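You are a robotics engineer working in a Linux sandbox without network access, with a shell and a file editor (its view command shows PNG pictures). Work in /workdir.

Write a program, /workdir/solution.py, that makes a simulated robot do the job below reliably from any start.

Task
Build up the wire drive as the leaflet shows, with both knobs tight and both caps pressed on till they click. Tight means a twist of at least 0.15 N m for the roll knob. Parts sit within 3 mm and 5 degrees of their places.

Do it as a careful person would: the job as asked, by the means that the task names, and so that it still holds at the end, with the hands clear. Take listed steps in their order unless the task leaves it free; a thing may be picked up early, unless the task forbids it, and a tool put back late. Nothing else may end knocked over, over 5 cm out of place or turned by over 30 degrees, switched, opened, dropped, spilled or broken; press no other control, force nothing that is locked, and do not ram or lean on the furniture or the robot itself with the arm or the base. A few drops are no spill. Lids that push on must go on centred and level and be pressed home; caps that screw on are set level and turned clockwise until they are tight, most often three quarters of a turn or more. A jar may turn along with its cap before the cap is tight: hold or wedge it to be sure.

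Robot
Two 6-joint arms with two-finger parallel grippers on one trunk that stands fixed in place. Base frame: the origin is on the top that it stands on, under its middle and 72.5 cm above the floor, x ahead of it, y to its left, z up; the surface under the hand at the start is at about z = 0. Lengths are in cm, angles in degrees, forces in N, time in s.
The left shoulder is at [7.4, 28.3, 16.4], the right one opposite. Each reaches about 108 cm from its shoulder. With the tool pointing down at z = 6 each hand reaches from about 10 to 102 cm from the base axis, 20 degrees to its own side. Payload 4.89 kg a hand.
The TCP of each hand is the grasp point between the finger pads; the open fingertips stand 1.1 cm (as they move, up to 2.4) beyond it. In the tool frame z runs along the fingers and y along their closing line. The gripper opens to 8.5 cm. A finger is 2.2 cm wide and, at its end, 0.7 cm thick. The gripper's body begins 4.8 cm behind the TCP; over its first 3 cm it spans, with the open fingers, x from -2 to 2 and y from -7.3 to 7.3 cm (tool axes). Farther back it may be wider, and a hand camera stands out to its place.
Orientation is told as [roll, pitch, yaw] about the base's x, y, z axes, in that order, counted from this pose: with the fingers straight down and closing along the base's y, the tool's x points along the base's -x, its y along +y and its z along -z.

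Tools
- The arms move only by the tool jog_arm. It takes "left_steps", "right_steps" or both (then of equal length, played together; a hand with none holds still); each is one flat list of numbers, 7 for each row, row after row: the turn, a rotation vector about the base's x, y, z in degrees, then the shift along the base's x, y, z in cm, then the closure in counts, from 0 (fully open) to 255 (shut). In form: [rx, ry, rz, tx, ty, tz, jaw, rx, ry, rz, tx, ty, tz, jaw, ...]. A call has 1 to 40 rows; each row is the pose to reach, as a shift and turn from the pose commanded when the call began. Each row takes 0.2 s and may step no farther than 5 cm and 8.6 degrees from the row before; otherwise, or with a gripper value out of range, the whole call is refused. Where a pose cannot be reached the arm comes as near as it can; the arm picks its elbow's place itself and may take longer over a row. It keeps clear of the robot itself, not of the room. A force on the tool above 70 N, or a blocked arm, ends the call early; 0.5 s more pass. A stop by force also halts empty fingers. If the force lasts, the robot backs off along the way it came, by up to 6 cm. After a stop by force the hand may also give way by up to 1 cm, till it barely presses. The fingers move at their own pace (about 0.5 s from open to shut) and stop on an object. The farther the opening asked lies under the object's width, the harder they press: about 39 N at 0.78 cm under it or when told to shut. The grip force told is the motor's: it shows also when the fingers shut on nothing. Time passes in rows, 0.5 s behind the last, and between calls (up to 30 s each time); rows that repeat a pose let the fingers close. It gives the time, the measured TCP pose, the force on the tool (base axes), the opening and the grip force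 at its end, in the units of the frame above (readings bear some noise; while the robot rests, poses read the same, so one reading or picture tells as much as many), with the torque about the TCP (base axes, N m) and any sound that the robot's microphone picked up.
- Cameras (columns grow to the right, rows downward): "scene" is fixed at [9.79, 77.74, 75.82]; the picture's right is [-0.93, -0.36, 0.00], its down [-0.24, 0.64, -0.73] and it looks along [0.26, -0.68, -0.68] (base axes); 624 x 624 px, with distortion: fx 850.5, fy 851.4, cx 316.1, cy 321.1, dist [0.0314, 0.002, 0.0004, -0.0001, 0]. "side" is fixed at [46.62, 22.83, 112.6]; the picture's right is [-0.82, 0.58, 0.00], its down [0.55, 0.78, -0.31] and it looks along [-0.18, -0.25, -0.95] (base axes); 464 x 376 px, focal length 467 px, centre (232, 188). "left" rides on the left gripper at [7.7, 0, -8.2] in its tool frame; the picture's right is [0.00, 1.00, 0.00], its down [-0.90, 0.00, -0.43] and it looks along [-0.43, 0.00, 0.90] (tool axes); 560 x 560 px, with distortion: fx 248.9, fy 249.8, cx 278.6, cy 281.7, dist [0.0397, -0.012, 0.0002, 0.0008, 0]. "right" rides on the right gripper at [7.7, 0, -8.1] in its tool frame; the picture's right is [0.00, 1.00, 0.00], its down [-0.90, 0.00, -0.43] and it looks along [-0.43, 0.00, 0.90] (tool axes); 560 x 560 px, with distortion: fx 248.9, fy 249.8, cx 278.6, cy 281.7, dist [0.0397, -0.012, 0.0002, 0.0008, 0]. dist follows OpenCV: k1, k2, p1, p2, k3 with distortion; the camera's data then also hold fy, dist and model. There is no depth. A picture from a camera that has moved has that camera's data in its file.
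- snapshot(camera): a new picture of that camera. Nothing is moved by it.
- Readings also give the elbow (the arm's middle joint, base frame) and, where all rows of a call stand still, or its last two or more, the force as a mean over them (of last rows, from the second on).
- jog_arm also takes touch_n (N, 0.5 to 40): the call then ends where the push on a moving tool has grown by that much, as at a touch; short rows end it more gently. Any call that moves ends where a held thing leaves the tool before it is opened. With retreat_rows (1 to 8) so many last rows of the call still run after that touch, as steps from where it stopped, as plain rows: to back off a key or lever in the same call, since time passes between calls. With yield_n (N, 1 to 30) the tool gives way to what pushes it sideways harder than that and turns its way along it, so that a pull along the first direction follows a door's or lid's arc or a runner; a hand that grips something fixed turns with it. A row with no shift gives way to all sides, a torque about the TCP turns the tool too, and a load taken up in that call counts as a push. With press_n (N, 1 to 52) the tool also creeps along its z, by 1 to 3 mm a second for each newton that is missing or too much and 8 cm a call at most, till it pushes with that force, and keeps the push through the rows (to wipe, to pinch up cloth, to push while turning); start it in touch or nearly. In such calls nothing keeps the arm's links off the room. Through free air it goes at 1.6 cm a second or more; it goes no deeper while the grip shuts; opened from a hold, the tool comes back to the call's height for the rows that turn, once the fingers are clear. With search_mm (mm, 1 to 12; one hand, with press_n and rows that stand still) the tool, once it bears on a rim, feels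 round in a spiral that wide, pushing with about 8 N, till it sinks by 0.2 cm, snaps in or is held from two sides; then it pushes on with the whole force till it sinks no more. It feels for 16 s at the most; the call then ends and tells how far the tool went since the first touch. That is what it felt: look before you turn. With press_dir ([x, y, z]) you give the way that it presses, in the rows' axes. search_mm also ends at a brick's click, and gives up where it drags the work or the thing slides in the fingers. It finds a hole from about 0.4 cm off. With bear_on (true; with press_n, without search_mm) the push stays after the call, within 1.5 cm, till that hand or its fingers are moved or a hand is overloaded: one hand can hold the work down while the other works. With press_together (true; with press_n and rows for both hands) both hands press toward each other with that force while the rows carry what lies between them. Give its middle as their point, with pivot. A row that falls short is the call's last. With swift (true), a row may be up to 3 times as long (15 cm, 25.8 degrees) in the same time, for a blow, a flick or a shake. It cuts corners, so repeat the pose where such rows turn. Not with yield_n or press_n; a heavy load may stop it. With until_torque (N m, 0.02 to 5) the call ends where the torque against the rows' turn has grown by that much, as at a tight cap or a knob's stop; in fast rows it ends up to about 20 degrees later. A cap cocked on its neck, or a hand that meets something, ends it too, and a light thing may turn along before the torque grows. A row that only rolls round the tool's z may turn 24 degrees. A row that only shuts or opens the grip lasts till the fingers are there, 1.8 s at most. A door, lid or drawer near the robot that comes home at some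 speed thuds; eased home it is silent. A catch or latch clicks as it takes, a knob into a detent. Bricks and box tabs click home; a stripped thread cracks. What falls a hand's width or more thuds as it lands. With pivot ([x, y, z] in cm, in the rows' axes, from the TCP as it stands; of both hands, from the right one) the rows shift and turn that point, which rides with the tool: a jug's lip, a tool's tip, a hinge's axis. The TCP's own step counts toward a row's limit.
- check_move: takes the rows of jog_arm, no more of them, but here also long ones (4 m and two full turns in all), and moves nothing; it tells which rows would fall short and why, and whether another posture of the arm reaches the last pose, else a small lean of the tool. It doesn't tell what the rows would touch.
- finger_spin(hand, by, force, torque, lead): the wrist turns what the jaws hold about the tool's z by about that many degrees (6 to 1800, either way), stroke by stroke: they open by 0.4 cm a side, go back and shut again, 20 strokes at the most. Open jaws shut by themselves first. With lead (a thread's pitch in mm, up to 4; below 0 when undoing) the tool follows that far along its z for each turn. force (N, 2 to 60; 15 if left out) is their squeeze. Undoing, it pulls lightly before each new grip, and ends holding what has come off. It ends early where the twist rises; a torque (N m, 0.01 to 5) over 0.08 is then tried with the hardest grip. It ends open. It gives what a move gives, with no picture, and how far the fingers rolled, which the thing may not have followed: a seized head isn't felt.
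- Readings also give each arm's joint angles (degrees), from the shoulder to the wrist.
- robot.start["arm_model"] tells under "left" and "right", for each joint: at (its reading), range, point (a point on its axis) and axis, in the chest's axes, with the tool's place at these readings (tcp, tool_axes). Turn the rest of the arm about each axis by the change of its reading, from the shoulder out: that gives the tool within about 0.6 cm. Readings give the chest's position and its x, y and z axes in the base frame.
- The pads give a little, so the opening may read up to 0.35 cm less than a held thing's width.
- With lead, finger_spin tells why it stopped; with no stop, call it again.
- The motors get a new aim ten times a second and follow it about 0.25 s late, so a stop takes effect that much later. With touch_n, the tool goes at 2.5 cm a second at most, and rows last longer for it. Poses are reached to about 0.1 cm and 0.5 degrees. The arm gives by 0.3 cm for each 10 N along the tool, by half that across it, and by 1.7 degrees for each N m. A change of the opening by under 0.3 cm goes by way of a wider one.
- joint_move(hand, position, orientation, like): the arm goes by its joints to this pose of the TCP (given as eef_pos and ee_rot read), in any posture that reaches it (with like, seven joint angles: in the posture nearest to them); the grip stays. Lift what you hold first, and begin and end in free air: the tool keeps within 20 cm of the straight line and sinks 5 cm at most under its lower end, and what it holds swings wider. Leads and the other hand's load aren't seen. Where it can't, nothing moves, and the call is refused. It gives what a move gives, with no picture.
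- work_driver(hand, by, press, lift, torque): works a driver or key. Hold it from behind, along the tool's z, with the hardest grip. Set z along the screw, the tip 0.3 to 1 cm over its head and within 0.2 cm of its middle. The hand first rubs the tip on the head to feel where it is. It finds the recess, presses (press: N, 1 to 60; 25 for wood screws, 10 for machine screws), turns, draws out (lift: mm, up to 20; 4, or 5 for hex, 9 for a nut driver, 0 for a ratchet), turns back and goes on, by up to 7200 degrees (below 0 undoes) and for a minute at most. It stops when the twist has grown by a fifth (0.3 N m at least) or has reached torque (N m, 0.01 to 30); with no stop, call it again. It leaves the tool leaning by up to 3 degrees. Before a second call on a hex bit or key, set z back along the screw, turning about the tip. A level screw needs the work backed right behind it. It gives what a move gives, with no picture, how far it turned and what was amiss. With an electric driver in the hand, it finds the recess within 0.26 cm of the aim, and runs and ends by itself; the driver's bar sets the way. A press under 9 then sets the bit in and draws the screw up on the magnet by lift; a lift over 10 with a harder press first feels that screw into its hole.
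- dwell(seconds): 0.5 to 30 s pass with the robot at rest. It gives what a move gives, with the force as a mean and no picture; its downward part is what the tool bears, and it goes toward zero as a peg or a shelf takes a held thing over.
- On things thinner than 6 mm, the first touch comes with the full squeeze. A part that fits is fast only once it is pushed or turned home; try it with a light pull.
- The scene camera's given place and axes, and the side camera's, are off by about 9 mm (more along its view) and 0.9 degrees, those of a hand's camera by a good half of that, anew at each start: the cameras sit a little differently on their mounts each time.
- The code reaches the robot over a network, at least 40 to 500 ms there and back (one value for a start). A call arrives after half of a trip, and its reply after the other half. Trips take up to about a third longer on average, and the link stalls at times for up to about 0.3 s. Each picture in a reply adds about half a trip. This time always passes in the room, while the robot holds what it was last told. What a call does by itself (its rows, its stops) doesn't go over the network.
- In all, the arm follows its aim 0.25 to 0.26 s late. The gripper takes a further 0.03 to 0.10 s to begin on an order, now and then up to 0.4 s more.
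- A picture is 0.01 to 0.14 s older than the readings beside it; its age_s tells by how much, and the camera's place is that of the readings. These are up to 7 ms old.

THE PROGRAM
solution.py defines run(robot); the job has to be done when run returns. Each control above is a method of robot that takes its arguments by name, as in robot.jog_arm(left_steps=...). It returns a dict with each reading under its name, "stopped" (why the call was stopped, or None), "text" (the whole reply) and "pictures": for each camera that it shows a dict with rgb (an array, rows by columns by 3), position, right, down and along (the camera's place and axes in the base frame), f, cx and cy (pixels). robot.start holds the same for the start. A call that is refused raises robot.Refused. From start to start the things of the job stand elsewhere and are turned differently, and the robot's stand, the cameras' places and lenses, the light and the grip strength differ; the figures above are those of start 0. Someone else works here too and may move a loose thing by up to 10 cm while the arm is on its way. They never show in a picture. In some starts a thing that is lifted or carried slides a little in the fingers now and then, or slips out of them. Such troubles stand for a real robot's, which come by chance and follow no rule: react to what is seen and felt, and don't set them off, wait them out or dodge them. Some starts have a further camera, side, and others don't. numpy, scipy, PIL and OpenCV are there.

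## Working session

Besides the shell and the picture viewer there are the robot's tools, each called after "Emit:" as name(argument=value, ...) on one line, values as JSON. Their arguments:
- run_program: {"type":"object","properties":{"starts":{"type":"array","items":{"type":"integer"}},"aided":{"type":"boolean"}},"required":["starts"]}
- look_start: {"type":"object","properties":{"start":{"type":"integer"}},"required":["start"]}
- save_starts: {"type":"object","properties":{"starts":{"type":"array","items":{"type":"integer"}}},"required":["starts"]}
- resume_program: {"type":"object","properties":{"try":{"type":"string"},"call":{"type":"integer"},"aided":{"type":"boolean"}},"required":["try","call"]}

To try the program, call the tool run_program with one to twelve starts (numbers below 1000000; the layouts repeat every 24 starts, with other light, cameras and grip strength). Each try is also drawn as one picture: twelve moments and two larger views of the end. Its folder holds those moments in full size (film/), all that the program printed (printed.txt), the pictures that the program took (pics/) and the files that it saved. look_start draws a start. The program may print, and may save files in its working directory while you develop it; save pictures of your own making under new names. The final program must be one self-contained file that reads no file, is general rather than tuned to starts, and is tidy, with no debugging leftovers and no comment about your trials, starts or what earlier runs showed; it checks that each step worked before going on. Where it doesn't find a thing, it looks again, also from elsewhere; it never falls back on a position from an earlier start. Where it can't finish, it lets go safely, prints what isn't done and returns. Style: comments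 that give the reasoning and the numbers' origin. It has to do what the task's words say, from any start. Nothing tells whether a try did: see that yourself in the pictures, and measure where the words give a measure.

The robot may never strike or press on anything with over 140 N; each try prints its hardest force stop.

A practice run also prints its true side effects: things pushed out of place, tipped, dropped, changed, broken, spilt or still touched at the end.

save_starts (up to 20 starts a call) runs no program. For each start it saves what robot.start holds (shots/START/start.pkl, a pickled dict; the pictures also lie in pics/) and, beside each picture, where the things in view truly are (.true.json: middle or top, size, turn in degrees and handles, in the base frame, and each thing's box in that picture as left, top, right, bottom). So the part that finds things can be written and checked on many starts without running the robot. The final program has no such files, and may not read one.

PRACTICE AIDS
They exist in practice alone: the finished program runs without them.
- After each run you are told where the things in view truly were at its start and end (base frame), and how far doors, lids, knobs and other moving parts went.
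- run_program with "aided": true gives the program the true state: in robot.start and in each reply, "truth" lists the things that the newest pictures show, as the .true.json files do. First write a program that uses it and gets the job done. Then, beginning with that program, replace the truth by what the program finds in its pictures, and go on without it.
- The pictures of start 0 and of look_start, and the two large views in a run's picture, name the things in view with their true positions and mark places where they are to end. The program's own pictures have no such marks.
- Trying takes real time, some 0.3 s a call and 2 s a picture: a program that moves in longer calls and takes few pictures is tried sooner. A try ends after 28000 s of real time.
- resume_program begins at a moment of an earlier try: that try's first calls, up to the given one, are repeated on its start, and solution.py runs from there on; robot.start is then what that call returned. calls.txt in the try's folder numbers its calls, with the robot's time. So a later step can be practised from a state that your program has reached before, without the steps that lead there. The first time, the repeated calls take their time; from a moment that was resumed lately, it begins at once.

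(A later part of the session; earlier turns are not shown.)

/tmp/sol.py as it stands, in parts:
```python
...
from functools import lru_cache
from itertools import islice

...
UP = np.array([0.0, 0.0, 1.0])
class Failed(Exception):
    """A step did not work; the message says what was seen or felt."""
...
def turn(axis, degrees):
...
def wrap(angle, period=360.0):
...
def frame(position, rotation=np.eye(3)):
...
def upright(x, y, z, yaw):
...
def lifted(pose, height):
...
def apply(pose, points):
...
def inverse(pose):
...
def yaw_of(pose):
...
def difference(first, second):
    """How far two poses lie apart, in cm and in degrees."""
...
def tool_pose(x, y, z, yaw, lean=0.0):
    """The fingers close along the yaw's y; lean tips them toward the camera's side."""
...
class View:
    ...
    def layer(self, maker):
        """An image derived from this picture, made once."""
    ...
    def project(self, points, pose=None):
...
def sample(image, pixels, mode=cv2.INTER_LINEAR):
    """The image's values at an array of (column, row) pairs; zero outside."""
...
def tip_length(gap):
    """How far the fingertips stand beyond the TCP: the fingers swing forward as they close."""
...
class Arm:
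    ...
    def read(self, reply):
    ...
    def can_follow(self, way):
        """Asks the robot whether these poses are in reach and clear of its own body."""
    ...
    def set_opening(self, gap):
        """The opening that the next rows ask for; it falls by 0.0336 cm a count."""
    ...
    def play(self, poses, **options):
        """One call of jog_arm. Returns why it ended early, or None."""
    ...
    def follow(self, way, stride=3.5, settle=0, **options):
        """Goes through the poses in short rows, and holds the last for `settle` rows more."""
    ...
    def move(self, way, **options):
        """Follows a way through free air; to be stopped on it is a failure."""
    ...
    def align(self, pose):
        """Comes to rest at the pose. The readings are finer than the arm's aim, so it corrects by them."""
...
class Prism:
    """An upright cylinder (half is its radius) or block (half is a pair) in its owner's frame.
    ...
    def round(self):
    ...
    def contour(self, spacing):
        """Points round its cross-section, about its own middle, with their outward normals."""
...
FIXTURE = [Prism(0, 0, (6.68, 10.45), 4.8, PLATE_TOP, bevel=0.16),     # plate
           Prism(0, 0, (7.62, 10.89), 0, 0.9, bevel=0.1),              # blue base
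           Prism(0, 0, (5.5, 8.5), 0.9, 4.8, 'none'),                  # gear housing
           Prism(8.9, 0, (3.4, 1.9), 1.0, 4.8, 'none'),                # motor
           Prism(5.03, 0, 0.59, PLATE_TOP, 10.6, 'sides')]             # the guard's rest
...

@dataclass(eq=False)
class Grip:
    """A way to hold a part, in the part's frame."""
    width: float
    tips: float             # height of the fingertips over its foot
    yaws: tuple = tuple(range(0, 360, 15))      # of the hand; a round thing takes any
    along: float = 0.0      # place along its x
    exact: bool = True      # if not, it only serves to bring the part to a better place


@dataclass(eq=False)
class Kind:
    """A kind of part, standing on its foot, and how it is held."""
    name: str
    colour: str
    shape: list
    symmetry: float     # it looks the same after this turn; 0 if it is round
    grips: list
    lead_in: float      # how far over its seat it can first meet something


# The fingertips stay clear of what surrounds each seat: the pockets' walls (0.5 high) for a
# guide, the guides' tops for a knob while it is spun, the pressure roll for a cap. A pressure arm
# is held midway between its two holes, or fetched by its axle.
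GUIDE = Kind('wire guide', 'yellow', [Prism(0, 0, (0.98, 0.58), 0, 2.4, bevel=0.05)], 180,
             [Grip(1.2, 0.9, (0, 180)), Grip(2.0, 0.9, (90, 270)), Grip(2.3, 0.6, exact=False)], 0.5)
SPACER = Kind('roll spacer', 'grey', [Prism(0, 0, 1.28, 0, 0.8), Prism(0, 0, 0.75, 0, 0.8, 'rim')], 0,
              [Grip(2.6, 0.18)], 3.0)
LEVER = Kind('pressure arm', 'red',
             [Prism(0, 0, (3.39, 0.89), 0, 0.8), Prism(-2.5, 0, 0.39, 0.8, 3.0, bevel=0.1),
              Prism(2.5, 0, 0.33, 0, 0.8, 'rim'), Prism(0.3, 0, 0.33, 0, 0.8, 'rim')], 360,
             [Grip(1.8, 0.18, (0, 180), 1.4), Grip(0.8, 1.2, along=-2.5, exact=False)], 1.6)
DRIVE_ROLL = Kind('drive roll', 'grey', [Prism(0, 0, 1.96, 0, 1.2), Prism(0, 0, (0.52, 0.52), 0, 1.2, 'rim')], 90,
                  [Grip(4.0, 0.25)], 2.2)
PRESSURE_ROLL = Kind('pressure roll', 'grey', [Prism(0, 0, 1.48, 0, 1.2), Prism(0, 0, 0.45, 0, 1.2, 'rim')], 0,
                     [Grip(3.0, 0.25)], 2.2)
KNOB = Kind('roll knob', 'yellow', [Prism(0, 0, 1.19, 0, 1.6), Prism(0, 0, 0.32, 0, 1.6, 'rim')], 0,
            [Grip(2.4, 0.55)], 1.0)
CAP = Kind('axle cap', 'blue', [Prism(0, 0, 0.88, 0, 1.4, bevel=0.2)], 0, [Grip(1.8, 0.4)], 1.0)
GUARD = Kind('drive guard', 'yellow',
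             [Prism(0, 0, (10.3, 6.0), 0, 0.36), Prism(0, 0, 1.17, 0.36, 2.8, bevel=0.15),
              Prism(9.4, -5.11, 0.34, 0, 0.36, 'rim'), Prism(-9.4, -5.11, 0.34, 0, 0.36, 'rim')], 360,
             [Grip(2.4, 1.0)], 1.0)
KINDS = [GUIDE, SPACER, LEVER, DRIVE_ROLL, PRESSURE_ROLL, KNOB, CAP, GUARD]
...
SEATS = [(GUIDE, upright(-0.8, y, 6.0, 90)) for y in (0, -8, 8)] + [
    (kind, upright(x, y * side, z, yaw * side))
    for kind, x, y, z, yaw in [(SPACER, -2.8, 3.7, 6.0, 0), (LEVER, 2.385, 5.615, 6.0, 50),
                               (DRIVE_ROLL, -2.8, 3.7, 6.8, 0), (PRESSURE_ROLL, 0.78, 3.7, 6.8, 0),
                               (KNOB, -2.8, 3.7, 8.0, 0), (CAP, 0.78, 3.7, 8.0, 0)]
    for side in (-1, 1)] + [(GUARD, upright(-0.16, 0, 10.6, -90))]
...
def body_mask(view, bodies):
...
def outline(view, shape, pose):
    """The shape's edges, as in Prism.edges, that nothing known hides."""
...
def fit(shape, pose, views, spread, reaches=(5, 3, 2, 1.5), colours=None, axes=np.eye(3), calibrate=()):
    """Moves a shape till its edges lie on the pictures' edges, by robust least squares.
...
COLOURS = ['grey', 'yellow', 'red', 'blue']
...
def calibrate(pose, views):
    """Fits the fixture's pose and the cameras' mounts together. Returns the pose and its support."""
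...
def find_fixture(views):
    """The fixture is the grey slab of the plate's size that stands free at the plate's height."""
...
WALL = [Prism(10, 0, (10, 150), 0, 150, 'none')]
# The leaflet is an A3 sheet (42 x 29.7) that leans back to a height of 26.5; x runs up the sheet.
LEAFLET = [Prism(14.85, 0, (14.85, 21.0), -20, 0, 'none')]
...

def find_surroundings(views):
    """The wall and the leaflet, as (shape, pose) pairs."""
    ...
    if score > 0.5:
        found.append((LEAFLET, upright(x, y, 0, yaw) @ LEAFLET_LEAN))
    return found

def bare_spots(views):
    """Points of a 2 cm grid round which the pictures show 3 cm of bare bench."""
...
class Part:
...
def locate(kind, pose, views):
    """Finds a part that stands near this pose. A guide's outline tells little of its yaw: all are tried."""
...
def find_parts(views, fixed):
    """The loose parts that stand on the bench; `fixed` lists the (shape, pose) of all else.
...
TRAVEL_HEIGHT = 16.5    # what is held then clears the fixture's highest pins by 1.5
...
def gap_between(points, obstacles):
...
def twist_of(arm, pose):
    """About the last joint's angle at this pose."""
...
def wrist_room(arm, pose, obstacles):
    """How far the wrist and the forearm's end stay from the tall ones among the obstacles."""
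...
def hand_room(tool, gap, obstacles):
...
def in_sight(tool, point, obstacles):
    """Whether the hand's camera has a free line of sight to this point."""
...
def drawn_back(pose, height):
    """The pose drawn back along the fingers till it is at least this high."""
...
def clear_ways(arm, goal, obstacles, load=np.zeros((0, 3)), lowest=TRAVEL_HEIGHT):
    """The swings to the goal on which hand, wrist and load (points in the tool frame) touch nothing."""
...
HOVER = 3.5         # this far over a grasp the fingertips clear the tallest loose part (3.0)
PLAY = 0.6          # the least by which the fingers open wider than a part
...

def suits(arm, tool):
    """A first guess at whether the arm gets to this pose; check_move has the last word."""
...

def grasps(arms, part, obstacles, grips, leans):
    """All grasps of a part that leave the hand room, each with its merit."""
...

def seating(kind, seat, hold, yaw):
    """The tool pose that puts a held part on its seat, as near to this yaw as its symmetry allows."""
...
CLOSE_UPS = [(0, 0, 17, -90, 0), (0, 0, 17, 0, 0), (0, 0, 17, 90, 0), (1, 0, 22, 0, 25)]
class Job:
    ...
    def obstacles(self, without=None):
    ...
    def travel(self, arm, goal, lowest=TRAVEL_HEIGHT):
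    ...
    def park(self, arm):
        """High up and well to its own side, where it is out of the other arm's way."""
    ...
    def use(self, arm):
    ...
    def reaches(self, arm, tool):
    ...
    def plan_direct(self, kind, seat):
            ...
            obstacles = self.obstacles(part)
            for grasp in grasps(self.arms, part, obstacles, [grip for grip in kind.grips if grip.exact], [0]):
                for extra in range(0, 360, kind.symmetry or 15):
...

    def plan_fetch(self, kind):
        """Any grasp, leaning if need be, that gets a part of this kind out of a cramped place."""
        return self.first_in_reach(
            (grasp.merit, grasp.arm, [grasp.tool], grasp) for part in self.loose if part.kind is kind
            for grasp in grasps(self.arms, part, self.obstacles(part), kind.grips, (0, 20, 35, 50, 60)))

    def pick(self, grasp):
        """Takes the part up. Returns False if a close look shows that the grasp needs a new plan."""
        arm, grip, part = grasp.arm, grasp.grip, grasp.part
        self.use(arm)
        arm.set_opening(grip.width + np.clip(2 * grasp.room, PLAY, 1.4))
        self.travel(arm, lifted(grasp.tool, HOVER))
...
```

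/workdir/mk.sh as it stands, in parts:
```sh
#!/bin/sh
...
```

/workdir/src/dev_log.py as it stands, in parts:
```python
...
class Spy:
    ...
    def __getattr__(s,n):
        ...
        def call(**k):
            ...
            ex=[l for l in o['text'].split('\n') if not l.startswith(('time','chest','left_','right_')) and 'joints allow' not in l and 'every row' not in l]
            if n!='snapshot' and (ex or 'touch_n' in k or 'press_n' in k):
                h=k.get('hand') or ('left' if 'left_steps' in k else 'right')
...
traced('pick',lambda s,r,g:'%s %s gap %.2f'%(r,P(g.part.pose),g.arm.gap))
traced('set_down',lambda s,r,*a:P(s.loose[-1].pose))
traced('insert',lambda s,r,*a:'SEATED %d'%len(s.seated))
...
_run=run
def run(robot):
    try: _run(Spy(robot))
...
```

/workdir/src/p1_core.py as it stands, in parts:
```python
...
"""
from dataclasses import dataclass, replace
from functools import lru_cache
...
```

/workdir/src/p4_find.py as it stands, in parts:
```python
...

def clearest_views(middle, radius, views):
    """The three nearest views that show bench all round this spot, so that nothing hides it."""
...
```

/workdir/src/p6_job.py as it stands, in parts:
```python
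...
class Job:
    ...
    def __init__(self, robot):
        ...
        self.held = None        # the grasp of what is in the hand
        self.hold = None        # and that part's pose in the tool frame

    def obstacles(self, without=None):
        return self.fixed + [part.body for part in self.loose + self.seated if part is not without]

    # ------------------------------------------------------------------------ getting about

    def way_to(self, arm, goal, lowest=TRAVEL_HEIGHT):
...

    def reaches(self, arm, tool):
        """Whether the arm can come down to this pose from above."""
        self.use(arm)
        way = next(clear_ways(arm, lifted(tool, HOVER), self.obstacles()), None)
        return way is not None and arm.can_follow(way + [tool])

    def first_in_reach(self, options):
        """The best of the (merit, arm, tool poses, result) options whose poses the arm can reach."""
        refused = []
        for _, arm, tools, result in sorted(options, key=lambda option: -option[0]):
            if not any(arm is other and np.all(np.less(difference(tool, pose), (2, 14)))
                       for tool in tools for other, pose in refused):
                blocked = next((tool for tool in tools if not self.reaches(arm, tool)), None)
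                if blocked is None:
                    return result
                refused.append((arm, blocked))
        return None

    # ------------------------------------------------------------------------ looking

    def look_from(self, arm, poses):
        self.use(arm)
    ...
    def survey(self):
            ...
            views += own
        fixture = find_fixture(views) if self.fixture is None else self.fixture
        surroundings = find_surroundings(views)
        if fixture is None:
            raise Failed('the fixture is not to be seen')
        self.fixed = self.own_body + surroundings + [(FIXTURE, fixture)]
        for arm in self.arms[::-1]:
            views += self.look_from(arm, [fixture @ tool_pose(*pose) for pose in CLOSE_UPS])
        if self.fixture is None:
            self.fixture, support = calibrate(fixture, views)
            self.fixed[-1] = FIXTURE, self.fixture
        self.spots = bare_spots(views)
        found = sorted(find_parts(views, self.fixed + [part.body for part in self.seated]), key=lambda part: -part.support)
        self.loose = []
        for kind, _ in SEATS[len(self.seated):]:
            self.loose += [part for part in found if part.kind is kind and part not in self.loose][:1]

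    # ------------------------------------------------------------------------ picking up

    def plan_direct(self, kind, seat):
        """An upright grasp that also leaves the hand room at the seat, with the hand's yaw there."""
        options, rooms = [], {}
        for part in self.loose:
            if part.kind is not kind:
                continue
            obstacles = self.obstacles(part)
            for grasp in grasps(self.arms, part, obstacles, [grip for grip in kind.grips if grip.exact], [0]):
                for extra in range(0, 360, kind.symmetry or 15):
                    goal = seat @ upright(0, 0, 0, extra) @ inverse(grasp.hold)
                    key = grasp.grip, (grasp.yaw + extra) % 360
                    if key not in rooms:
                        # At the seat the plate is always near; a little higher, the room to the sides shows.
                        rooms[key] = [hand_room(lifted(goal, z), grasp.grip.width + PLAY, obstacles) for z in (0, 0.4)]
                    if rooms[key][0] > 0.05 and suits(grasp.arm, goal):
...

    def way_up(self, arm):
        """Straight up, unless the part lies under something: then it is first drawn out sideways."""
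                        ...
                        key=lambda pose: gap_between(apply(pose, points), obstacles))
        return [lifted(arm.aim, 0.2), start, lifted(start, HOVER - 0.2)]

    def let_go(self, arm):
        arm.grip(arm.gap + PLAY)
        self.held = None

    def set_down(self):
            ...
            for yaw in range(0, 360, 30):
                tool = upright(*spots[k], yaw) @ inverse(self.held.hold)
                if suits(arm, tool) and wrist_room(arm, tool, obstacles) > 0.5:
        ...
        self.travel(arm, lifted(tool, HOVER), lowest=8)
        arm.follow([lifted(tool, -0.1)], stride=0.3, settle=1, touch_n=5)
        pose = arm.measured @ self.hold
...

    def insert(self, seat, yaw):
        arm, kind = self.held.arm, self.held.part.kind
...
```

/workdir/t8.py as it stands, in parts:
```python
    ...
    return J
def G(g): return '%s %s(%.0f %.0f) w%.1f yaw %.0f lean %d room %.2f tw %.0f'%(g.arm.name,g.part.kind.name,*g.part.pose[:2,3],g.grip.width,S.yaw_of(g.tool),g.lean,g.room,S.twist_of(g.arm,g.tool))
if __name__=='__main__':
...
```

```bash
cd /workdir && cat ed.py t10.py t11.py | cut -c1-260
```

```text
def sub(f,a,b,n=1):
    import glob
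    f=glob.glob(f'/workdir/src/{f}*')[0]; s=open(f).read(); assert s.count(a)==n,(f,a,s.count(a)); open(f,'w').write(s.replace(a,b))
def block(f,a,b,new):
    import glob
    f=glob.glob(f'/workdir/src/{f}*')[0]; s=open(f).read(); i=s.index(a); j=s.index(b,i+1) if b else len(s); open(f,'w').write(s[:i]+new+s[j:])
from dl import *
R={}
for run in sys.argv[1:]:
    V,A=loadj(run); fx,F=fixedj(V); last=None
    g=[(v.log['call'],t['centre'][:2]) for v in V for t in v.log['truth'] or [] if t['name']=='drive guard']
    print(run,[ (a,b) for a,b in zip(g,g[1:]) if a[1]!=b[1]][:1])
    for i,v in enumerate(V):
        l=v.log
        if l['kind']:
            k=KN[l['kind']]; T=v.tool@l['hold']; ax=v.tool[:3,:3]
            if S.lean_of(v.tool)>5: continue
            P,s=S.fit(k.shape,T,[v],(.15,.03,0,0,0,2*(k.symmetry in(90,360) and k is not S.LEVER)),(4,3,2,1.5),axes=ax)
            P2,s2=S.fit(k.shape,T,[v],(.2,.03,.2,0,6,2*(k.symmetry in(90,360) and k is not S.LEVER)),(4,3,2,1.5),axes=ax)
            d=ax.T@(P[:3,3]-T[:3,3]); d2=ax.T@(P2[:3,3]-T[:3,3])
            R.setdefault((v.tag,k.name),[]).append((d[0],d[1],S.wrap(S.yaw_of(P)-S.yaw_of(T)),s,d2[0],d2[2],S.tilt_of(P2),s2))
        elif v.tag=='insert':
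            k,seat=S.SEATS[l['step']]; T=F@seat
            P,s=S.fit(k.shape,T,[v],(.1,.1,0,0,0,1),(2,1.5))
            R.setdefault(('seated',k.name),[]).append((*(P[:2,3]-T[:2,3]),0,s))
for k in sorted(R):
    r=np.array(R[k]); print('%-7s%-14s'%k,len(r),'mean',r.mean(0),'sd',r.std(0)[[0,1,2]+([4,5,6] if r.shape[1]>4 else [])],'min sup %.2f'%r[:,3].min())
from dl import *
R={}; rng=np.random.default_rng(1)
def refit(k,T,v):
    ax=v.tool[:3,:3]; sp=(.4,.05,.4,1,12,6*(k in(S.DRIVE_ROLL,S.GUARD)))
    best=None
    for dx,dz,p in ((0,0,0),(.35,0,0),(-.35,0,0),(0,.35,0),(0,0,12),(0,0,-12)):
        T0=S.frame(T[:3,3]+ax@[dx,0,dz],S.Rotation.from_rotvec(ax[:,1]*np.radians(p)).as_matrix()@T[:3,:3])
        r=S.fit(k.shape,T0,[v],sp,(6,4,3,2,1.5,1.5),axes=ax)
        if best is None or r[1]>best[1]+.03: best=r
    return best
for run in sys.argv[1:]:
    V,A=loadj(run); fx,F=fixedj(V)
    for i,v in enumerate(V):
        l=v.log
        if l['kind'] and v.tag=='insert':
            k=KN[l['kind']]; T=v.tool@l['hold']; ax=v.tool[:3,:3]
            for j in range(4):
                d=np.array([rng.uniform(-.4,.4),0,rng.uniform(-.4,.4),0,np.radians(rng.uniform(-10,10)),0])
                T0=S.frame(T[:3,3]+ax@d[:3],S.Rotation.from_rotvec(ax@d[3:]).as_matrix()@T[:3,:3])
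                P,s=refit(k,T0,v); e=ax.T@(P[:3,3]-T[:3,3])
                R.setdefault(k.name,[]).append((e[0],e[2],S.tilt_of(P),S.wrap(S.yaw_of(P)-S.yaw_of(T)),s))
for k in sorted(R):
    r=np.array(R[k]); print('%-14s'%k,len(r),'med',np.median(r,0),'p90',np.percentile(abs(r[:,:4]),90,0),'max',abs(r[:,:4]).max(0),'min sup %.2f'%r[:,4].min())
```

```bash
cd /workdir && cp -r src src_bak1 && cat > e1.py <<'EOF'
from ed import *
# ---- leaflet
block('p4','# The leaflet is an A3','def find_surroundings','''# The leaflet is a sheet of 42 x 31 that leans back; x runs up the sheet.
LEAFLET = [Prism(15.5, 0, (15.5, 21.0), -20, 0, 'none')]
LEAFLET_LEAN = frame(np.zeros(3), turn('y', -62.3))


''')
sub('p4','''        found.append((LEAFLET, upright(x, y, 0, yaw) @ LEAFLET_LEAN))
''','''        sheet, spread = [replace(LEAFLET[0], foot=-0.1, shows='all')], (1.5, 1.5, 0, 0, 0, 3)
        pose, _ = fit(sheet, upright(x, y, 0, yaw) @ LEAFLET_LEAN, views, spread, (14, 10, 6, 4), colours=['grey'])
        found.append((LEAFLET, fit(sheet, pose, views, spread, (3, 2))[0]))
''')
# ---- lead-in is now the height where the fit gets close
sub('p2',"lead_in: float      # how far over its seat it can first meet something","lead_in: float      # how far over its seat the close fit begins")
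sub('p2',"[Grip(2.6, 0.18)], 3.0)","[Grip(2.6, 0.18)], 1.9)")
sub('p2',"[Grip(4.0, 0.25)], 2.2)","[Grip(4.0, 0.25)], 1.1)")
# ---- rolled grasps
block('p5','@dataclass(eq=False)\nclass Grasp','def suits','''@dataclass(eq=False)
class Grasp:
    arm: Arm
    part: Part
    grip: Grip
    yaw: float          # of the hand, in the part's frame
    lean: float = 0.0   # in the plane of the pads
    cant: float = 0.0   # across it: this tips the part a little as the pads close on it
    aside: float = 0.0  # how far beside the pads' middle the part is taken
    room: float = 0.0   # round the hand
    merit: float = 0.0

    @property
    def tips(self):
        """The fingertips' height; of a canted hand, the lower finger stays 0.15 over the bench."""
        return max(self.grip.tips, 0.15 + (self.grip.width / 2 + 1.0) * abs(np.sin(np.radians(self.cant))))

    @property
    def hold(self):
        """The part's pose in the tool frame. The fingers are 2.2 wide: leaning, their low corners take it."""
        back = 0.83 * min(self.lean / 30, 1)
        tips = tool_pose(self.grip.along, 0, self.tips + (1.1 - back) * np.sin(np.radians(self.lean)), self.yaw, self.lean)
        return inverse(tips @ frame([back + self.aside, 0, -tip_length(self.grip.width)]))

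    @property
    def canted(self):
        """The part's pose, turned by the cant about the middle of what the pads cover."""
        pivot = upright(self.grip.along, 0, (self.tips + self.part.kind.height) / 2, self.yaw)
        return self.part.pose @ pivot @ frame(np.zeros(3), turn('x', self.cant)) @ inverse(pivot)

    @property
    def tool(self):
        return self.canted @ inverse(self.hold)

    @property
    def hover(self):
        return lifted_along(self.canted, HOVER) @ inverse(self.hold)


''')
sub('p5',"return lifted_along(self.canted, HOVER) @ inverse(self.hold)","return self.canted @ frame(HOVER * UP) @ inverse(self.hold)")
sub('p2','''close fit begins
''','''close fit begins

    @property
    def height(self):
        return max(prism.top for prism in self.shape)
''')
block('p5','def grasps(','def seating','''# Attitudes as (lean, cant, aside), from the one that is fit for seating to those for tight corners.
UPRIGHT = [(0, 0, 0)]
LEANING = [(lean, 0, 0) for lean in (0, 20, 35, 50, 60)]
CANTED = [(lean, cant, aside) for lean in (0, 20, 45) for cant in (-20, -12, -5, 0, 5, 12, 20) for aside in (-0.6, 0, 0.6)]


def grasps(arms, part, obstacles, grips, attitudes):
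    """All grasps of a part that leave the hand room, each with its merit."""
    for grip in grips:
        for yaw, attitude in product(grip.yaws, attitudes):
            grasp = Grasp(None, part, grip, yaw, *attitude)
            tool = grasp.tool
            # The higher finger must still cover 0.3 of the part.
            if grasp.tips + grip.width / 2 * abs(np.sin(np.radians(grasp.cant))) > part.kind.height - 0.3:
                continue
            able = [arm for arm in arms if suits(arm, tool) and wrist_room(arm, tool, obstacles) > 0.5]
            room = hand_room(tool, grip.width + PLAY, obstacles) if able else 0
            if room > 0.15 and (not grasp.cant or hand_room(grasp.hover, grip.width + PLAY, obstacles) > 0.15):
                seen = in_sight(grasp.hover, apply(part.pose, [grip.along, 0, 1]), obstacles)
                merit = (min(room, 1.0) + 0.6 * seen + 0.2 * grip.exact + part.support
                         - 0.006 * grasp.lean - 0.02 * abs(grasp.cant) - 0.4 * abs(grasp.aside))
                for arm in able:
                    stretch = max(np.linalg.norm(tool[:2, 3] - arm.base), 35)
                    yield replace(grasp, arm=arm, room=room, merit=merit - 0.004 * stretch - 0.0005 * abs(twist_of(arm, tool)))


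''')
sub('p1','from itertools import islice','from itertools import islice, product')
sub('p6',"[grip for grip in kind.grips if grip.exact], [0]):","[grip for grip in kind.grips if grip.exact], UPRIGHT):")
block('p6','    def plan_fetch','    def pick','''    def plan_fetch(self, kind):
        """Any grasp, leaning or canted if need be, that gets a part of this kind out of a cramped place."""
        for attitudes in (LEANING, CANTED):
            grasp = self.first_in_reach(
                (grasp.merit, grasp.arm, [grasp.tool], grasp) for part in self.loose if part.kind is kind
                for grasp in grasps(self.arms, part, self.obstacles(part), kind.grips, attitudes))
            if grasp:
                return grasp
        raise Failed(f'no {kind.name} is within reach')

''')
EOF
python3 e1.py && sed -i "s/g.lean,g.room/g.lean,g.room/; s/lean %d room/lean %d cant %d aside %.1f room/; s/g.lean,g.room/g.lean,g.cant,g.aside,g.room/" t8.py && python3 t15.py 2 15 && cat > t18.py <<'EOF'
# feasibility of random places round the fixture
from dl import *
import t15,t8,time
rng=np.random.default_rng(int(sys.argv[1])); bad=0; N=0
for it in range(40):
    n=int(rng.integers(24)); J=t15.job(n); k=S.KINDS[it%7]
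    while True:
        p=J.fixture@S.upright(rng.uniform(-11,16),rng.uniform(-14,14),0,rng.uniform(0,360)); P=S.Part(k,p)
        J.loose=[]; g=S.gap_between(P.surface,J.obstacles())
        if .3<g<1.6: break
    J.loose=[P]; t=time.time()
    try: g2=J.plan_fetch(k); m=t8.G(g2) if g2.cant or g2.aside else None
    except S.Failed: m='NONE'
    if m: print(n,k.name,(p[:2,3]-J.fixture[:2,3]).round(1),'gap %.1f'%g,m,'%.0fs'%(time.time()-t),flush=True)
EOF
python3 t18.py 1 > /tmp/a.txt & python3 t18.py 2; wait; cat /tmp/a.txt
```

```text
2 [35.77 -5.  ] 
    FETCH right wire guide(16 -25) w2.0 yaw 39 lean 20 cant 0 aside 0.0 room 6.42 tw 15 
    FETCH left wire guide(46 -1) w2.3 yaw -86 lean 0 cant -20 aside 0.6 room 0.87 tw -57 
    FETCH left roll spacer(7 17) w2.6 yaw -50 lean 20 cant 0 aside 0.0 room 6.02 tw 5 
    FETCH right pressure arm(27 -27) w1.8 yaw 67 lean 20 cant 0 aside 0.0 room 6.16 tw 50
15 [30.77  0.  ] 
    FETCH right wire guide(15 -19) w1.2 yaw 70 lean 20 cant 0 aside 0.0 room 6.07 tw 25 
    FETCH right roll spacer(41 -5) w2.6 yaw -64 lean 60 cant 0 aside 0.0 room 0.15 tw -68 
    FETCH left pressure arm(26 32) w0.8 yaw 15 lean 20 cant 0 aside 0.0 room 5.14 tw 0 
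    FETCH right axle cap(20 -26) w1.8 yaw 3 lean 20 cant 0 aside 0.0 room 8.99 tw -3
6 roll spacer [14.  -0.8] gap 0.4 right roll spacer(50 -11) w2.6 yaw -5 lean 20 cant 5 aside 0.0 room 0.26 tw -21 2s
22 roll spacer [11.9  4.5] gap 1.1 right roll spacer(48 -11) w2.6 yaw -100 lean 0 cant -5 aside 0.0 room 0.54 tw -121 2s
2 roll spacer [9.3 6. ] gap 0.4 left roll spacer(45 1) w2.6 yaw -173 lean 0 cant 5 aside 0.6 room 0.67 tw -142 2s
16 wire guide [-9.6 -8.1] gap 1.0 right wire guide(26 -28) w2.3 yaw 5 lean 0 cant -20 aside -0.6 room 0.37 tw -18 1s
16 wire guide [-10.  -11.4] gap 1.6 right wire guide(26 -31) w2.3 yaw 31 lean 20 cant 0 aside 0.6 room 0.39 tw 28 1s
21 wire guide [ -9.  -12.1] gap 0.8 NONE 1s
```

```bash
cd /workdir && cat > t19.py <<'EOF'
from dl import *
R={}
for run in sys.argv[1:]:
    V,A=loadj(run); fx,F=fixedj(V)
    for i,v in enumerate(V):
        l=v.log
        if v.tag=='insert' and not l['kind']:
            T=l['truth']
            for j,(k,seat) in enumerate(S.SEATS):
                P0=F@seat; there=any(t['name']==k.name and np.linalg.norm(t['centre']-S.apply(P0,[0,0,k.height/2]))<.4 for t in T)
                if j==l['step'] or j>l['step'] and j<=l['step']+2 and not there:
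                    n=len(S.outline(v,k.shape,P0))
                    if n<20 and j!=l['step']: continue
                    P,s=S.fit(k.shape,P0,[v],(.1,.1,0,0,0,1),(2,1.5))
                    top=S.apply(P0,np.r_[k.shape[0].contour(.5)[0]*.8+[0,0,k.shape[0].top]]); u=v.project(top); ok=S.sample(v.layer(S.finger_mask),u)<.5
                    c=S.sample(v.layer(S.colour_layers),u)[ok,S.COLOURS.index(k.colour)].mean()
                    R.setdefault((k.name,'there' if there else 'empty'),[]).append('%.2f/%.1f'%(s,c))
for k in sorted(R): print('%-14s%-6s'%k,*sorted(R[k]))
EOF
python3 t19.py 014_start0 014_start1 014_start16 014_start2
```

```text
axle cap      empty  0.02/0.0 0.03/0.0 0.04/0.0 0.08/0.0 0.19/0.0
axle cap      there  0.70/0.9 0.74/1.0
drive guard   empty  0.11/0.0 0.13/0.0
drive guard   there  0.71/0.9
drive roll    empty  0.06/1.0 0.10/1.0 0.11/1.0 0.16/1.0 0.19/0.8 0.19/1.0 0.20/1.0 0.23/1.0 0.27/1.0 0.27/1.0 0.29/1.0
drive roll    there  0.53/1.0 0.59/1.0 0.66/0.9 0.71/0.9
pressure arm  empty  0.06/0.0 0.12/0.0 0.12/0.0 0.13/0.0 0.15/0.0 0.18/0.0 0.18/0.0 0.19/0.0 0.21/0.0 0.22/0.0
pressure arm  there  0.77/1.0 0.82/1.0 0.83/0.9 0.84/0.9 0.88/1.0 0.90/0.9
pressure roll empty  0.19/0.5 0.24/0.5 0.25/0.2 0.25/0.6 0.27/0.4 0.27/0.5 0.32/0.3 0.35/0.0
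pressure roll there  0.60/1.0 0.62/1.0 0.72/1.0 0.75/1.0
roll knob     empty  0.10/0.0 0.14/0.0 0.15/0.0 0.15/0.0 0.15/0.0 0.16/0.0 0.16/0.3 0.20/0.0
roll knob     there  0.62/1.0 0.69/1.0 0.70/1.0
roll spacer   empty  0.00/1.0 0.11/1.0 0.14/1.0 0.16/1.0 0.18/1.0 0.21/1.0 0.21/1.0 0.21/1.0 0.22/1.0 0.23/1.0 0.24/1.0 0.24/1.0
roll spacer   there  0.68/1.0 0.69/1.0 0.71/1.0 0.73/1.0 0.75/1.0 0.76/1.0
wire guide    empty  0.12/0.0 0.23/0.0 0.25/0.0 0.26/0.0 0.30/0.0 0.33/0.0 0.33/0.0 0.34/0.0 0.35/0.0 0.43/0.0 0.46/0.0 0.49/0.0
wire guide    there  0.63/1.0 0.69/0.9 0.70/1.0 0.80/1.0 0.81/1.0 0.83/1.0 0.84/1.0 0.88/1.0 0.88/1.0 0.90/1.0 0.91/1.0
```

```bash
cd /workdir && cat > e2.py <<'EOF'
from ed import *
sub('p5',"merit = (min(room, 1.0) + 0.6 * seen","merit = (min(room, 0.4) + 0.6 * min(room, 1.0) + 0.6 * seen")
sub('p1','from dataclasses import','from collections import Counter\nfrom dataclasses import')
sub('p4','''def clearest_views(''','''def shows_at(part, views):
    """Whether the pictures show the part at its pose, by its edges and by the colour of its top.

    Where a part sits, over half of its edge points lie on edges; on an empty seat a third at most.
    """
    pose, support = fit(part.kind.shape, part.pose, views, (0.1, 0.1, 0, 0, 0, 1), (2, 1.5))
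    body = part.kind.shape[0]
    ring = apply(pose, 0.8 * body.contour(0.5)[0] + body.top * UP)
    coloured = shown = 0.0
    for view in views:
        free = sample(1 - view.layer(finger_mask), view.project(ring))
        coloured += free @ sample(view.layer(colour_layers), view.project(ring))[:, COLOURS.index(part.kind.colour)]
        shown += free.sum()
    return support > 0.42 and coloured > 0.4 * shown and difference(pose, part.pose)[0] < 0.25


def clearest_views(''')
sub('p6','''        self.hold = None        # and that part's pose in the tool frame
''','''        self.hold = None        # and that part's pose in the tool frame
        self.spoiled = []       # (arm, tool pose) of grasps that were planned but did not work
''')
sub('p6','''    # ------------------------------------------------------------------------ getting about
''','''    def missing(self):
        """The kinds of which fewer stand on the bench than are still to be put in."""
        return list(Counter(kind for kind, _ in SEATS[len(self.seated):]) - Counter(part.kind for part in self.loose))

    # ------------------------------------------------------------------------ getting about
''')
block('p6','    def reaches(','    # ------------------------------------------------------------------------ looking','''    def reaches(self, arm, tool):
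        """Whether the arm can come down to this pose from above, with 0.6 to spare toward its base."""
        self.use(arm)
        hover, inward = lifted(tool, HOVER), arm.base - tool[:2, 3]
        spare = frame([*0.6 * inward / np.linalg.norm(inward), 0])
        way = next(clear_ways(arm, hover, self.obstacles()), None)
        return way is not None and arm.can_follow(way + [spare @ hover, spare @ tool, tool])

    def first_in_reach(self, options):
        """The best of the (merit, arm, tool poses, result) options whose poses the arm can reach."""
        refused = list(self.spoiled)
        for _, arm, tools, result in sorted(options, key=lambda option: -option[0]):
            if not any(arm is other and np.all(np.less(difference(tool, pose), (2, 14)))
                       for tool in tools for other, pose in refused):
                blocked = next((tool for tool in tools if not self.reaches(arm, tool)), None)
                if blocked is None:
                    return result
                refused.append((arm, blocked))
        return None

''')
block('p6','        fixture = find_fixture(views) if','    # ------------------------------------------------------------------------ picking up','''        fixture = find_fixture(views) if self.fixture is None else self.fixture
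        if fixture is None:
            raise Failed('the fixture is not to be seen')
        self.map_surroundings(fixture, views)
        close_ups = [view for arm in self.arms[::-1] for view in self.look_from(arm, [fixture @ tool_pose(*pose) for pose in CLOSE_UPS])]
        if self.fixture is None:
            self.fixture, support = calibrate(fixture, views + close_ups)
            self.map_surroundings(self.fixture, views)
        self.spots = bare_spots(views + close_ups)
        self.loose = find_parts(views + close_ups, self.fixed + [part.body for part in self.seated])

    def map_surroundings(self, fixture, views):
        for view in views:
            view.hidden = body_mask(view, [(FIXTURE, fixture)])
        self.fixed = self.own_body + find_surroundings(views) + [(FIXTURE, fixture)]

    def confirm(self, part, view):
        """Corrects a part's place by a close look. Returns whether a grasp planned for it still holds."""
        view.hidden = body_mask(view, self.fixed)
        if len(outline(view, part.kind.shape, part.pose)) < 20:
            return True     # it is out of this camera's sight, so the fingers have to tell
        seen = locate(part.kind, part.pose, [view])
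        if seen.support < 0.45:
            self.loose.remove(part)
            self.loose += find_parts([view], self.obstacles())
            return False
        change = wrap(yaw_of(seen.pose) - yaw_of(part.pose), part.kind.symmetry or 1e-9)
        shift = np.linalg.norm(seen.pose[:3, 3] - part.pose[:3, 3])
        part.pose = upright(*seen.pose[:3, 3], yaw_of(part.pose) + change)
        return shift < 0.5 and abs(change) < 8

''')
block('p6','    def plan_fetch','    def way_up','''    def plan_fetch(self, kind):
        """Any grasp, leaning or canted if need be, that gets a part of this kind out of a cramped place."""
        for attitudes, room in ((LEANING, 0.35), (LEANING + CANTED, 0)):
            grasp = self.first_in_reach(
                (grasp.merit, grasp.arm, [grasp.tool], grasp) for part in self.loose if part.kind is kind
                for grasp in grasps(self.arms, part, self.obstacles(part), kind.grips, attitudes) if grasp.room > room)
            if grasp:
                return grasp
        raise Failed(f'no {kind.name} is within reach')

    def pick(self, grasp):
        """Takes the part up. Returns False if a close look shows that the grasp needs a new plan."""
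        arm, grip, part = grasp.arm, grasp.grip, grasp.part
        self.use(arm)
        arm.set_opening(grip.width + np.clip(2 * grasp.room, PLAY, 1.4))
        try:
            self.travel(arm, grasp.hover)
            if not self.confirm(part, arm.look()):
                return False
            arm.align(grasp.hover)
            stopped = arm.follow([grasp.tool], stride=0.5, settle=1, touch_n=6)
            if stopped:
                raise Failed(f'the fingers did not get down round the {part.kind.name}: {stopped}')
            arm.align(grasp.tool)
            arm.grip(0)
            if not (grip.width - 0.35 if grip.exact else 0.4) < arm.gap < grip.width + 0.25:
                shut = arm.gap
                arm.grip(grip.width + PLAY)
                raise Failed(f'the fingers shut to {shut} cm on the {part.kind.name}')
        except Failed:
            self.spoiled.append((arm, grasp.tool))
            raise
        self.loose.remove(part)
        self.held, self.hold = grasp, inverse(arm.measured) @ grasp.canted
        # The fingers have drawn the part to their middle, and squared it if it has flat sides.
        if len(grip.yaws) == 2:
            self.hold[:3, :3] = grasp.hold[:3, :3]
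        self.hold[1, 3] = grasp.hold[1, 3]
        arm.move(self.way_up(arm), stride=1.5)
        return True

''')
sub('p6',"return [lifted(arm.aim, 0.2), start, lifted(start, HOVER - 0.2)]","return [lifted(arm.aim, 0.2), start, frame(self.held.canted[:3, 2] * HOVER) @ start]")
block('p6','    def insert(','def run(','''    def check_hold(self, arm):
        """Looks at the held part. One that has not slid is found within 0.06 cm and 2.5 degrees."""
        kind, view = self.held.part.kind, arm.look()
        expected = view.tool @ self.hold
        spread = 0.2, 0.03, 0.2, 0, 6, 2 * (kind in (DRIVE_ROLL, GUARD))
        pose, support = fit(kind.shape, expected, [view], spread, (4, 3, 2, 1.5), axes=view.tool[:3, :3])
        shift, angle = difference(expected, pose)
        if support < 0.3 or shift > 0.17 or angle > 4.5:
            self.hold = inverse(view.tool) @ pose
            raise Failed(f'the {kind.name} has slid in the fingers')

    def insert(self, seat, yaw):
        arm, kind = self.held.arm, self.held.part.kind
        goal = seating(kind, seat, self.hold, yaw)
        hover = lifted(goal, kind.lead_in + 1.6)    # the thin studs stand 1.1 over the shafts
        self.travel(arm, hover)
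        arm.align(hover)
        self.check_hold(arm)
        # The arm drifts by up to 0.2 on its way down, so its aim is corrected just over the close fit.
        if not arm.follow([lifted(goal, kind.lead_in + 0.25)], stride=0.3, settle=2, touch_n=10):
            arm.aim = arm.measured.copy()
            # 0.3 past the seat the arm pushes with 10 N, by its given stiffness.
            arm.follow([lifted(goal, kind.lead_in + 0.15), lifted(goal, -0.3)], stride=0.15, settle=1, touch_n=10)
        if kind is KNOB:
            self.screw_on(arm, goal)
        elif kind is CAP:
            self.press_on(arm, goal)
        else:
            self.feel_in(arm, goal, 0.15)
        self.let_go(arm)
        arm.move([lifted(arm.aim, 1), drawn_back(arm.aim, TRAVEL_HEIGHT - 2)], stride=1.5, settle=2)
        if not shows_at(Part(kind, seat), [arm.look()]):
            raise Failed(f'the {kind.name} is not seen on its seat')
        self.seated.append(Part(kind, seat))

    def feel_in(self, arm, goal, height):
        """If the part has stopped more than `height` over its seat, it bears on a rim: feels for the way in."""
        if arm.measured[2, 3] - goal[2, 3] > height:
            arm.play([arm.aim] * 3, press_n=12, search_mm=4)
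        if arm.measured[2, 3] - goal[2, 3] > height:
            raise Failed(f'the {self.held.part.kind.name} does not go down onto its seat')

    def screw_on(self, arm, goal):
        """The thread starts 0.6 over the seat and has a pitch of 1 mm; a call turns about 1000 degrees."""
        self.feel_in(arm, goal, 0.8)
        for _ in range(4):
            reply = arm.read(self.robot.finger_spin(hand=arm.name, by=1440, force=20, torque=0.25, lead=1.0))
            arm.aim = arm.measured.copy()
            if reply['stopped']:
                break
        tight = 'rose to the torque' in reply['text']
        if not tight or arm.measured[2, 3] - goal[2, 3] > 0.2:
            arm.grip(0)
            raise Failed(f'the roll knob did not get tight on its seat: {reply["stopped"]}')

    def press_on(self, arm, goal):
        heard = arm.reply['text']
        if 'snap' not in heard and arm.measured[2, 3] - goal[2, 3] > 0.5:
            arm.play([arm.aim] * 3, press_n=12, search_mm=4)
            heard = arm.reply['text']
        if 'snap' not in heard:
            arm.play([arm.aim] * 6, press_n=22)     # at 27 N it would slide in the fingers
            heard = arm.reply['text']
        if 'snap' not in heard:
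            raise Failed('the axle cap did not click')

    # ------------------------------------------------------------------------ the whole

    def install(self, kind, seat):
        """Seats a part of this kind; one that cannot be held rightly where it stands is first moved."""
        for _ in range(6):
            if self.missing():
                raise Failed(f'a {self.missing()[0].name} is not to be seen')
            plan = self.plan_direct(kind, seat)
            if plan is None:
                if self.pick(self.plan_fetch(kind)):
                    self.set_down()
            elif self.pick(plan[0]):
                return self.insert(seat, plan[1])
        raise Failed(f'no {kind.name} could be taken up')

    def free_hand(self):
        """After a failure: whatever is still held goes back on the bench. Returns whether anything did."""
        if not self.held:
            return False
        arm = self.held.arm
        arm.grip(0)
        if arm.gap < 0.4:
            self.held = None
            return False
        self.set_down()
        return True

    def build(self):
        failures, known = 0, False
        while len(self.seated) < len(SEATS) and failures < 4:
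            try:
                if not known and not self.free_hand():
                    self.survey()
                known = True
                kind, seat = SEATS[len(self.seated)]
                self.install(kind, self.fixture @ seat)
                failures = 0
            except (Failed, self.robot.Refused) as why:
                print(f'Trouble: {why}.')
                failures, known = failures + 1, False
        for arm in self.arms:
            self.park(arm)


''')
sub('p6',"""        arm.grip(arm.gap + PLAY)
        self.held = None""","""        arm.grip(min(arm.gap, self.held.grip.width) + PLAY)
        self.held = None""")
s=open('src/dev_log.py').read()
s=s.replace("traced('set_down'","traced('check_hold',lambda s,r,*a:None)\ntraced('set_down'")
s=s.replace("""            if n!='snapshot' and (ex""","""            if n not in('snapshot','check_move') and (ex""")
s+='''
_fit=fit
def fit(*a,**k):
    r=_fit(*a,**k); c=sys._getframe(1).f_code.co_name
    if c in('check_hold','shows_at'): note('    ',c,'sup %.2f'%r[1],'diff %.2f %.1f'%difference(a[1],r[0]))
    return r
'''
open('src/dev_log.py','w').write(s)
EOF
python3 e2.py && ./mk.sh log
```

```text
1458 solution.py
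```

```bash
cd /workdir && cat > e3.py <<'EOF'
from ed import *
sub('p6',"tool = upright(*spots[k], yaw) @ inverse(self.held.hold)","tool = upright(*spots[k], yaw) @ inverse(self.hold)")
sub('p6',"arm.follow([lifted(tool, -0.1)], stride=0.3, settle=1, touch_n=5)","arm.follow([lifted(tool, -0.3)], stride=0.3, settle=1, touch_n=5)")
sub('p6',"            if reply['stopped']:\n","            if 'stopped' in reply['text']:\n")
EOF
python3 e3.py && ./mk.sh log && cat tv.sh
```

```text
1458 solution.py
#!/bin/sh
# condensed trace: tv.sh run from to
grep -v "check_move" runs/$1/trace.txt | grep -v "touch_n': 6.*\[\]$" | sed "s/ cpu [0-9.]*//; s/jog_arm //; s/ 0.00|/|/g; s/stopped in row [0-9]* ([a-z]* hand)://; s/  */ /g" | cut -c1-${4:-200} | sed -n "${2:-1},${3:-999}p"
```

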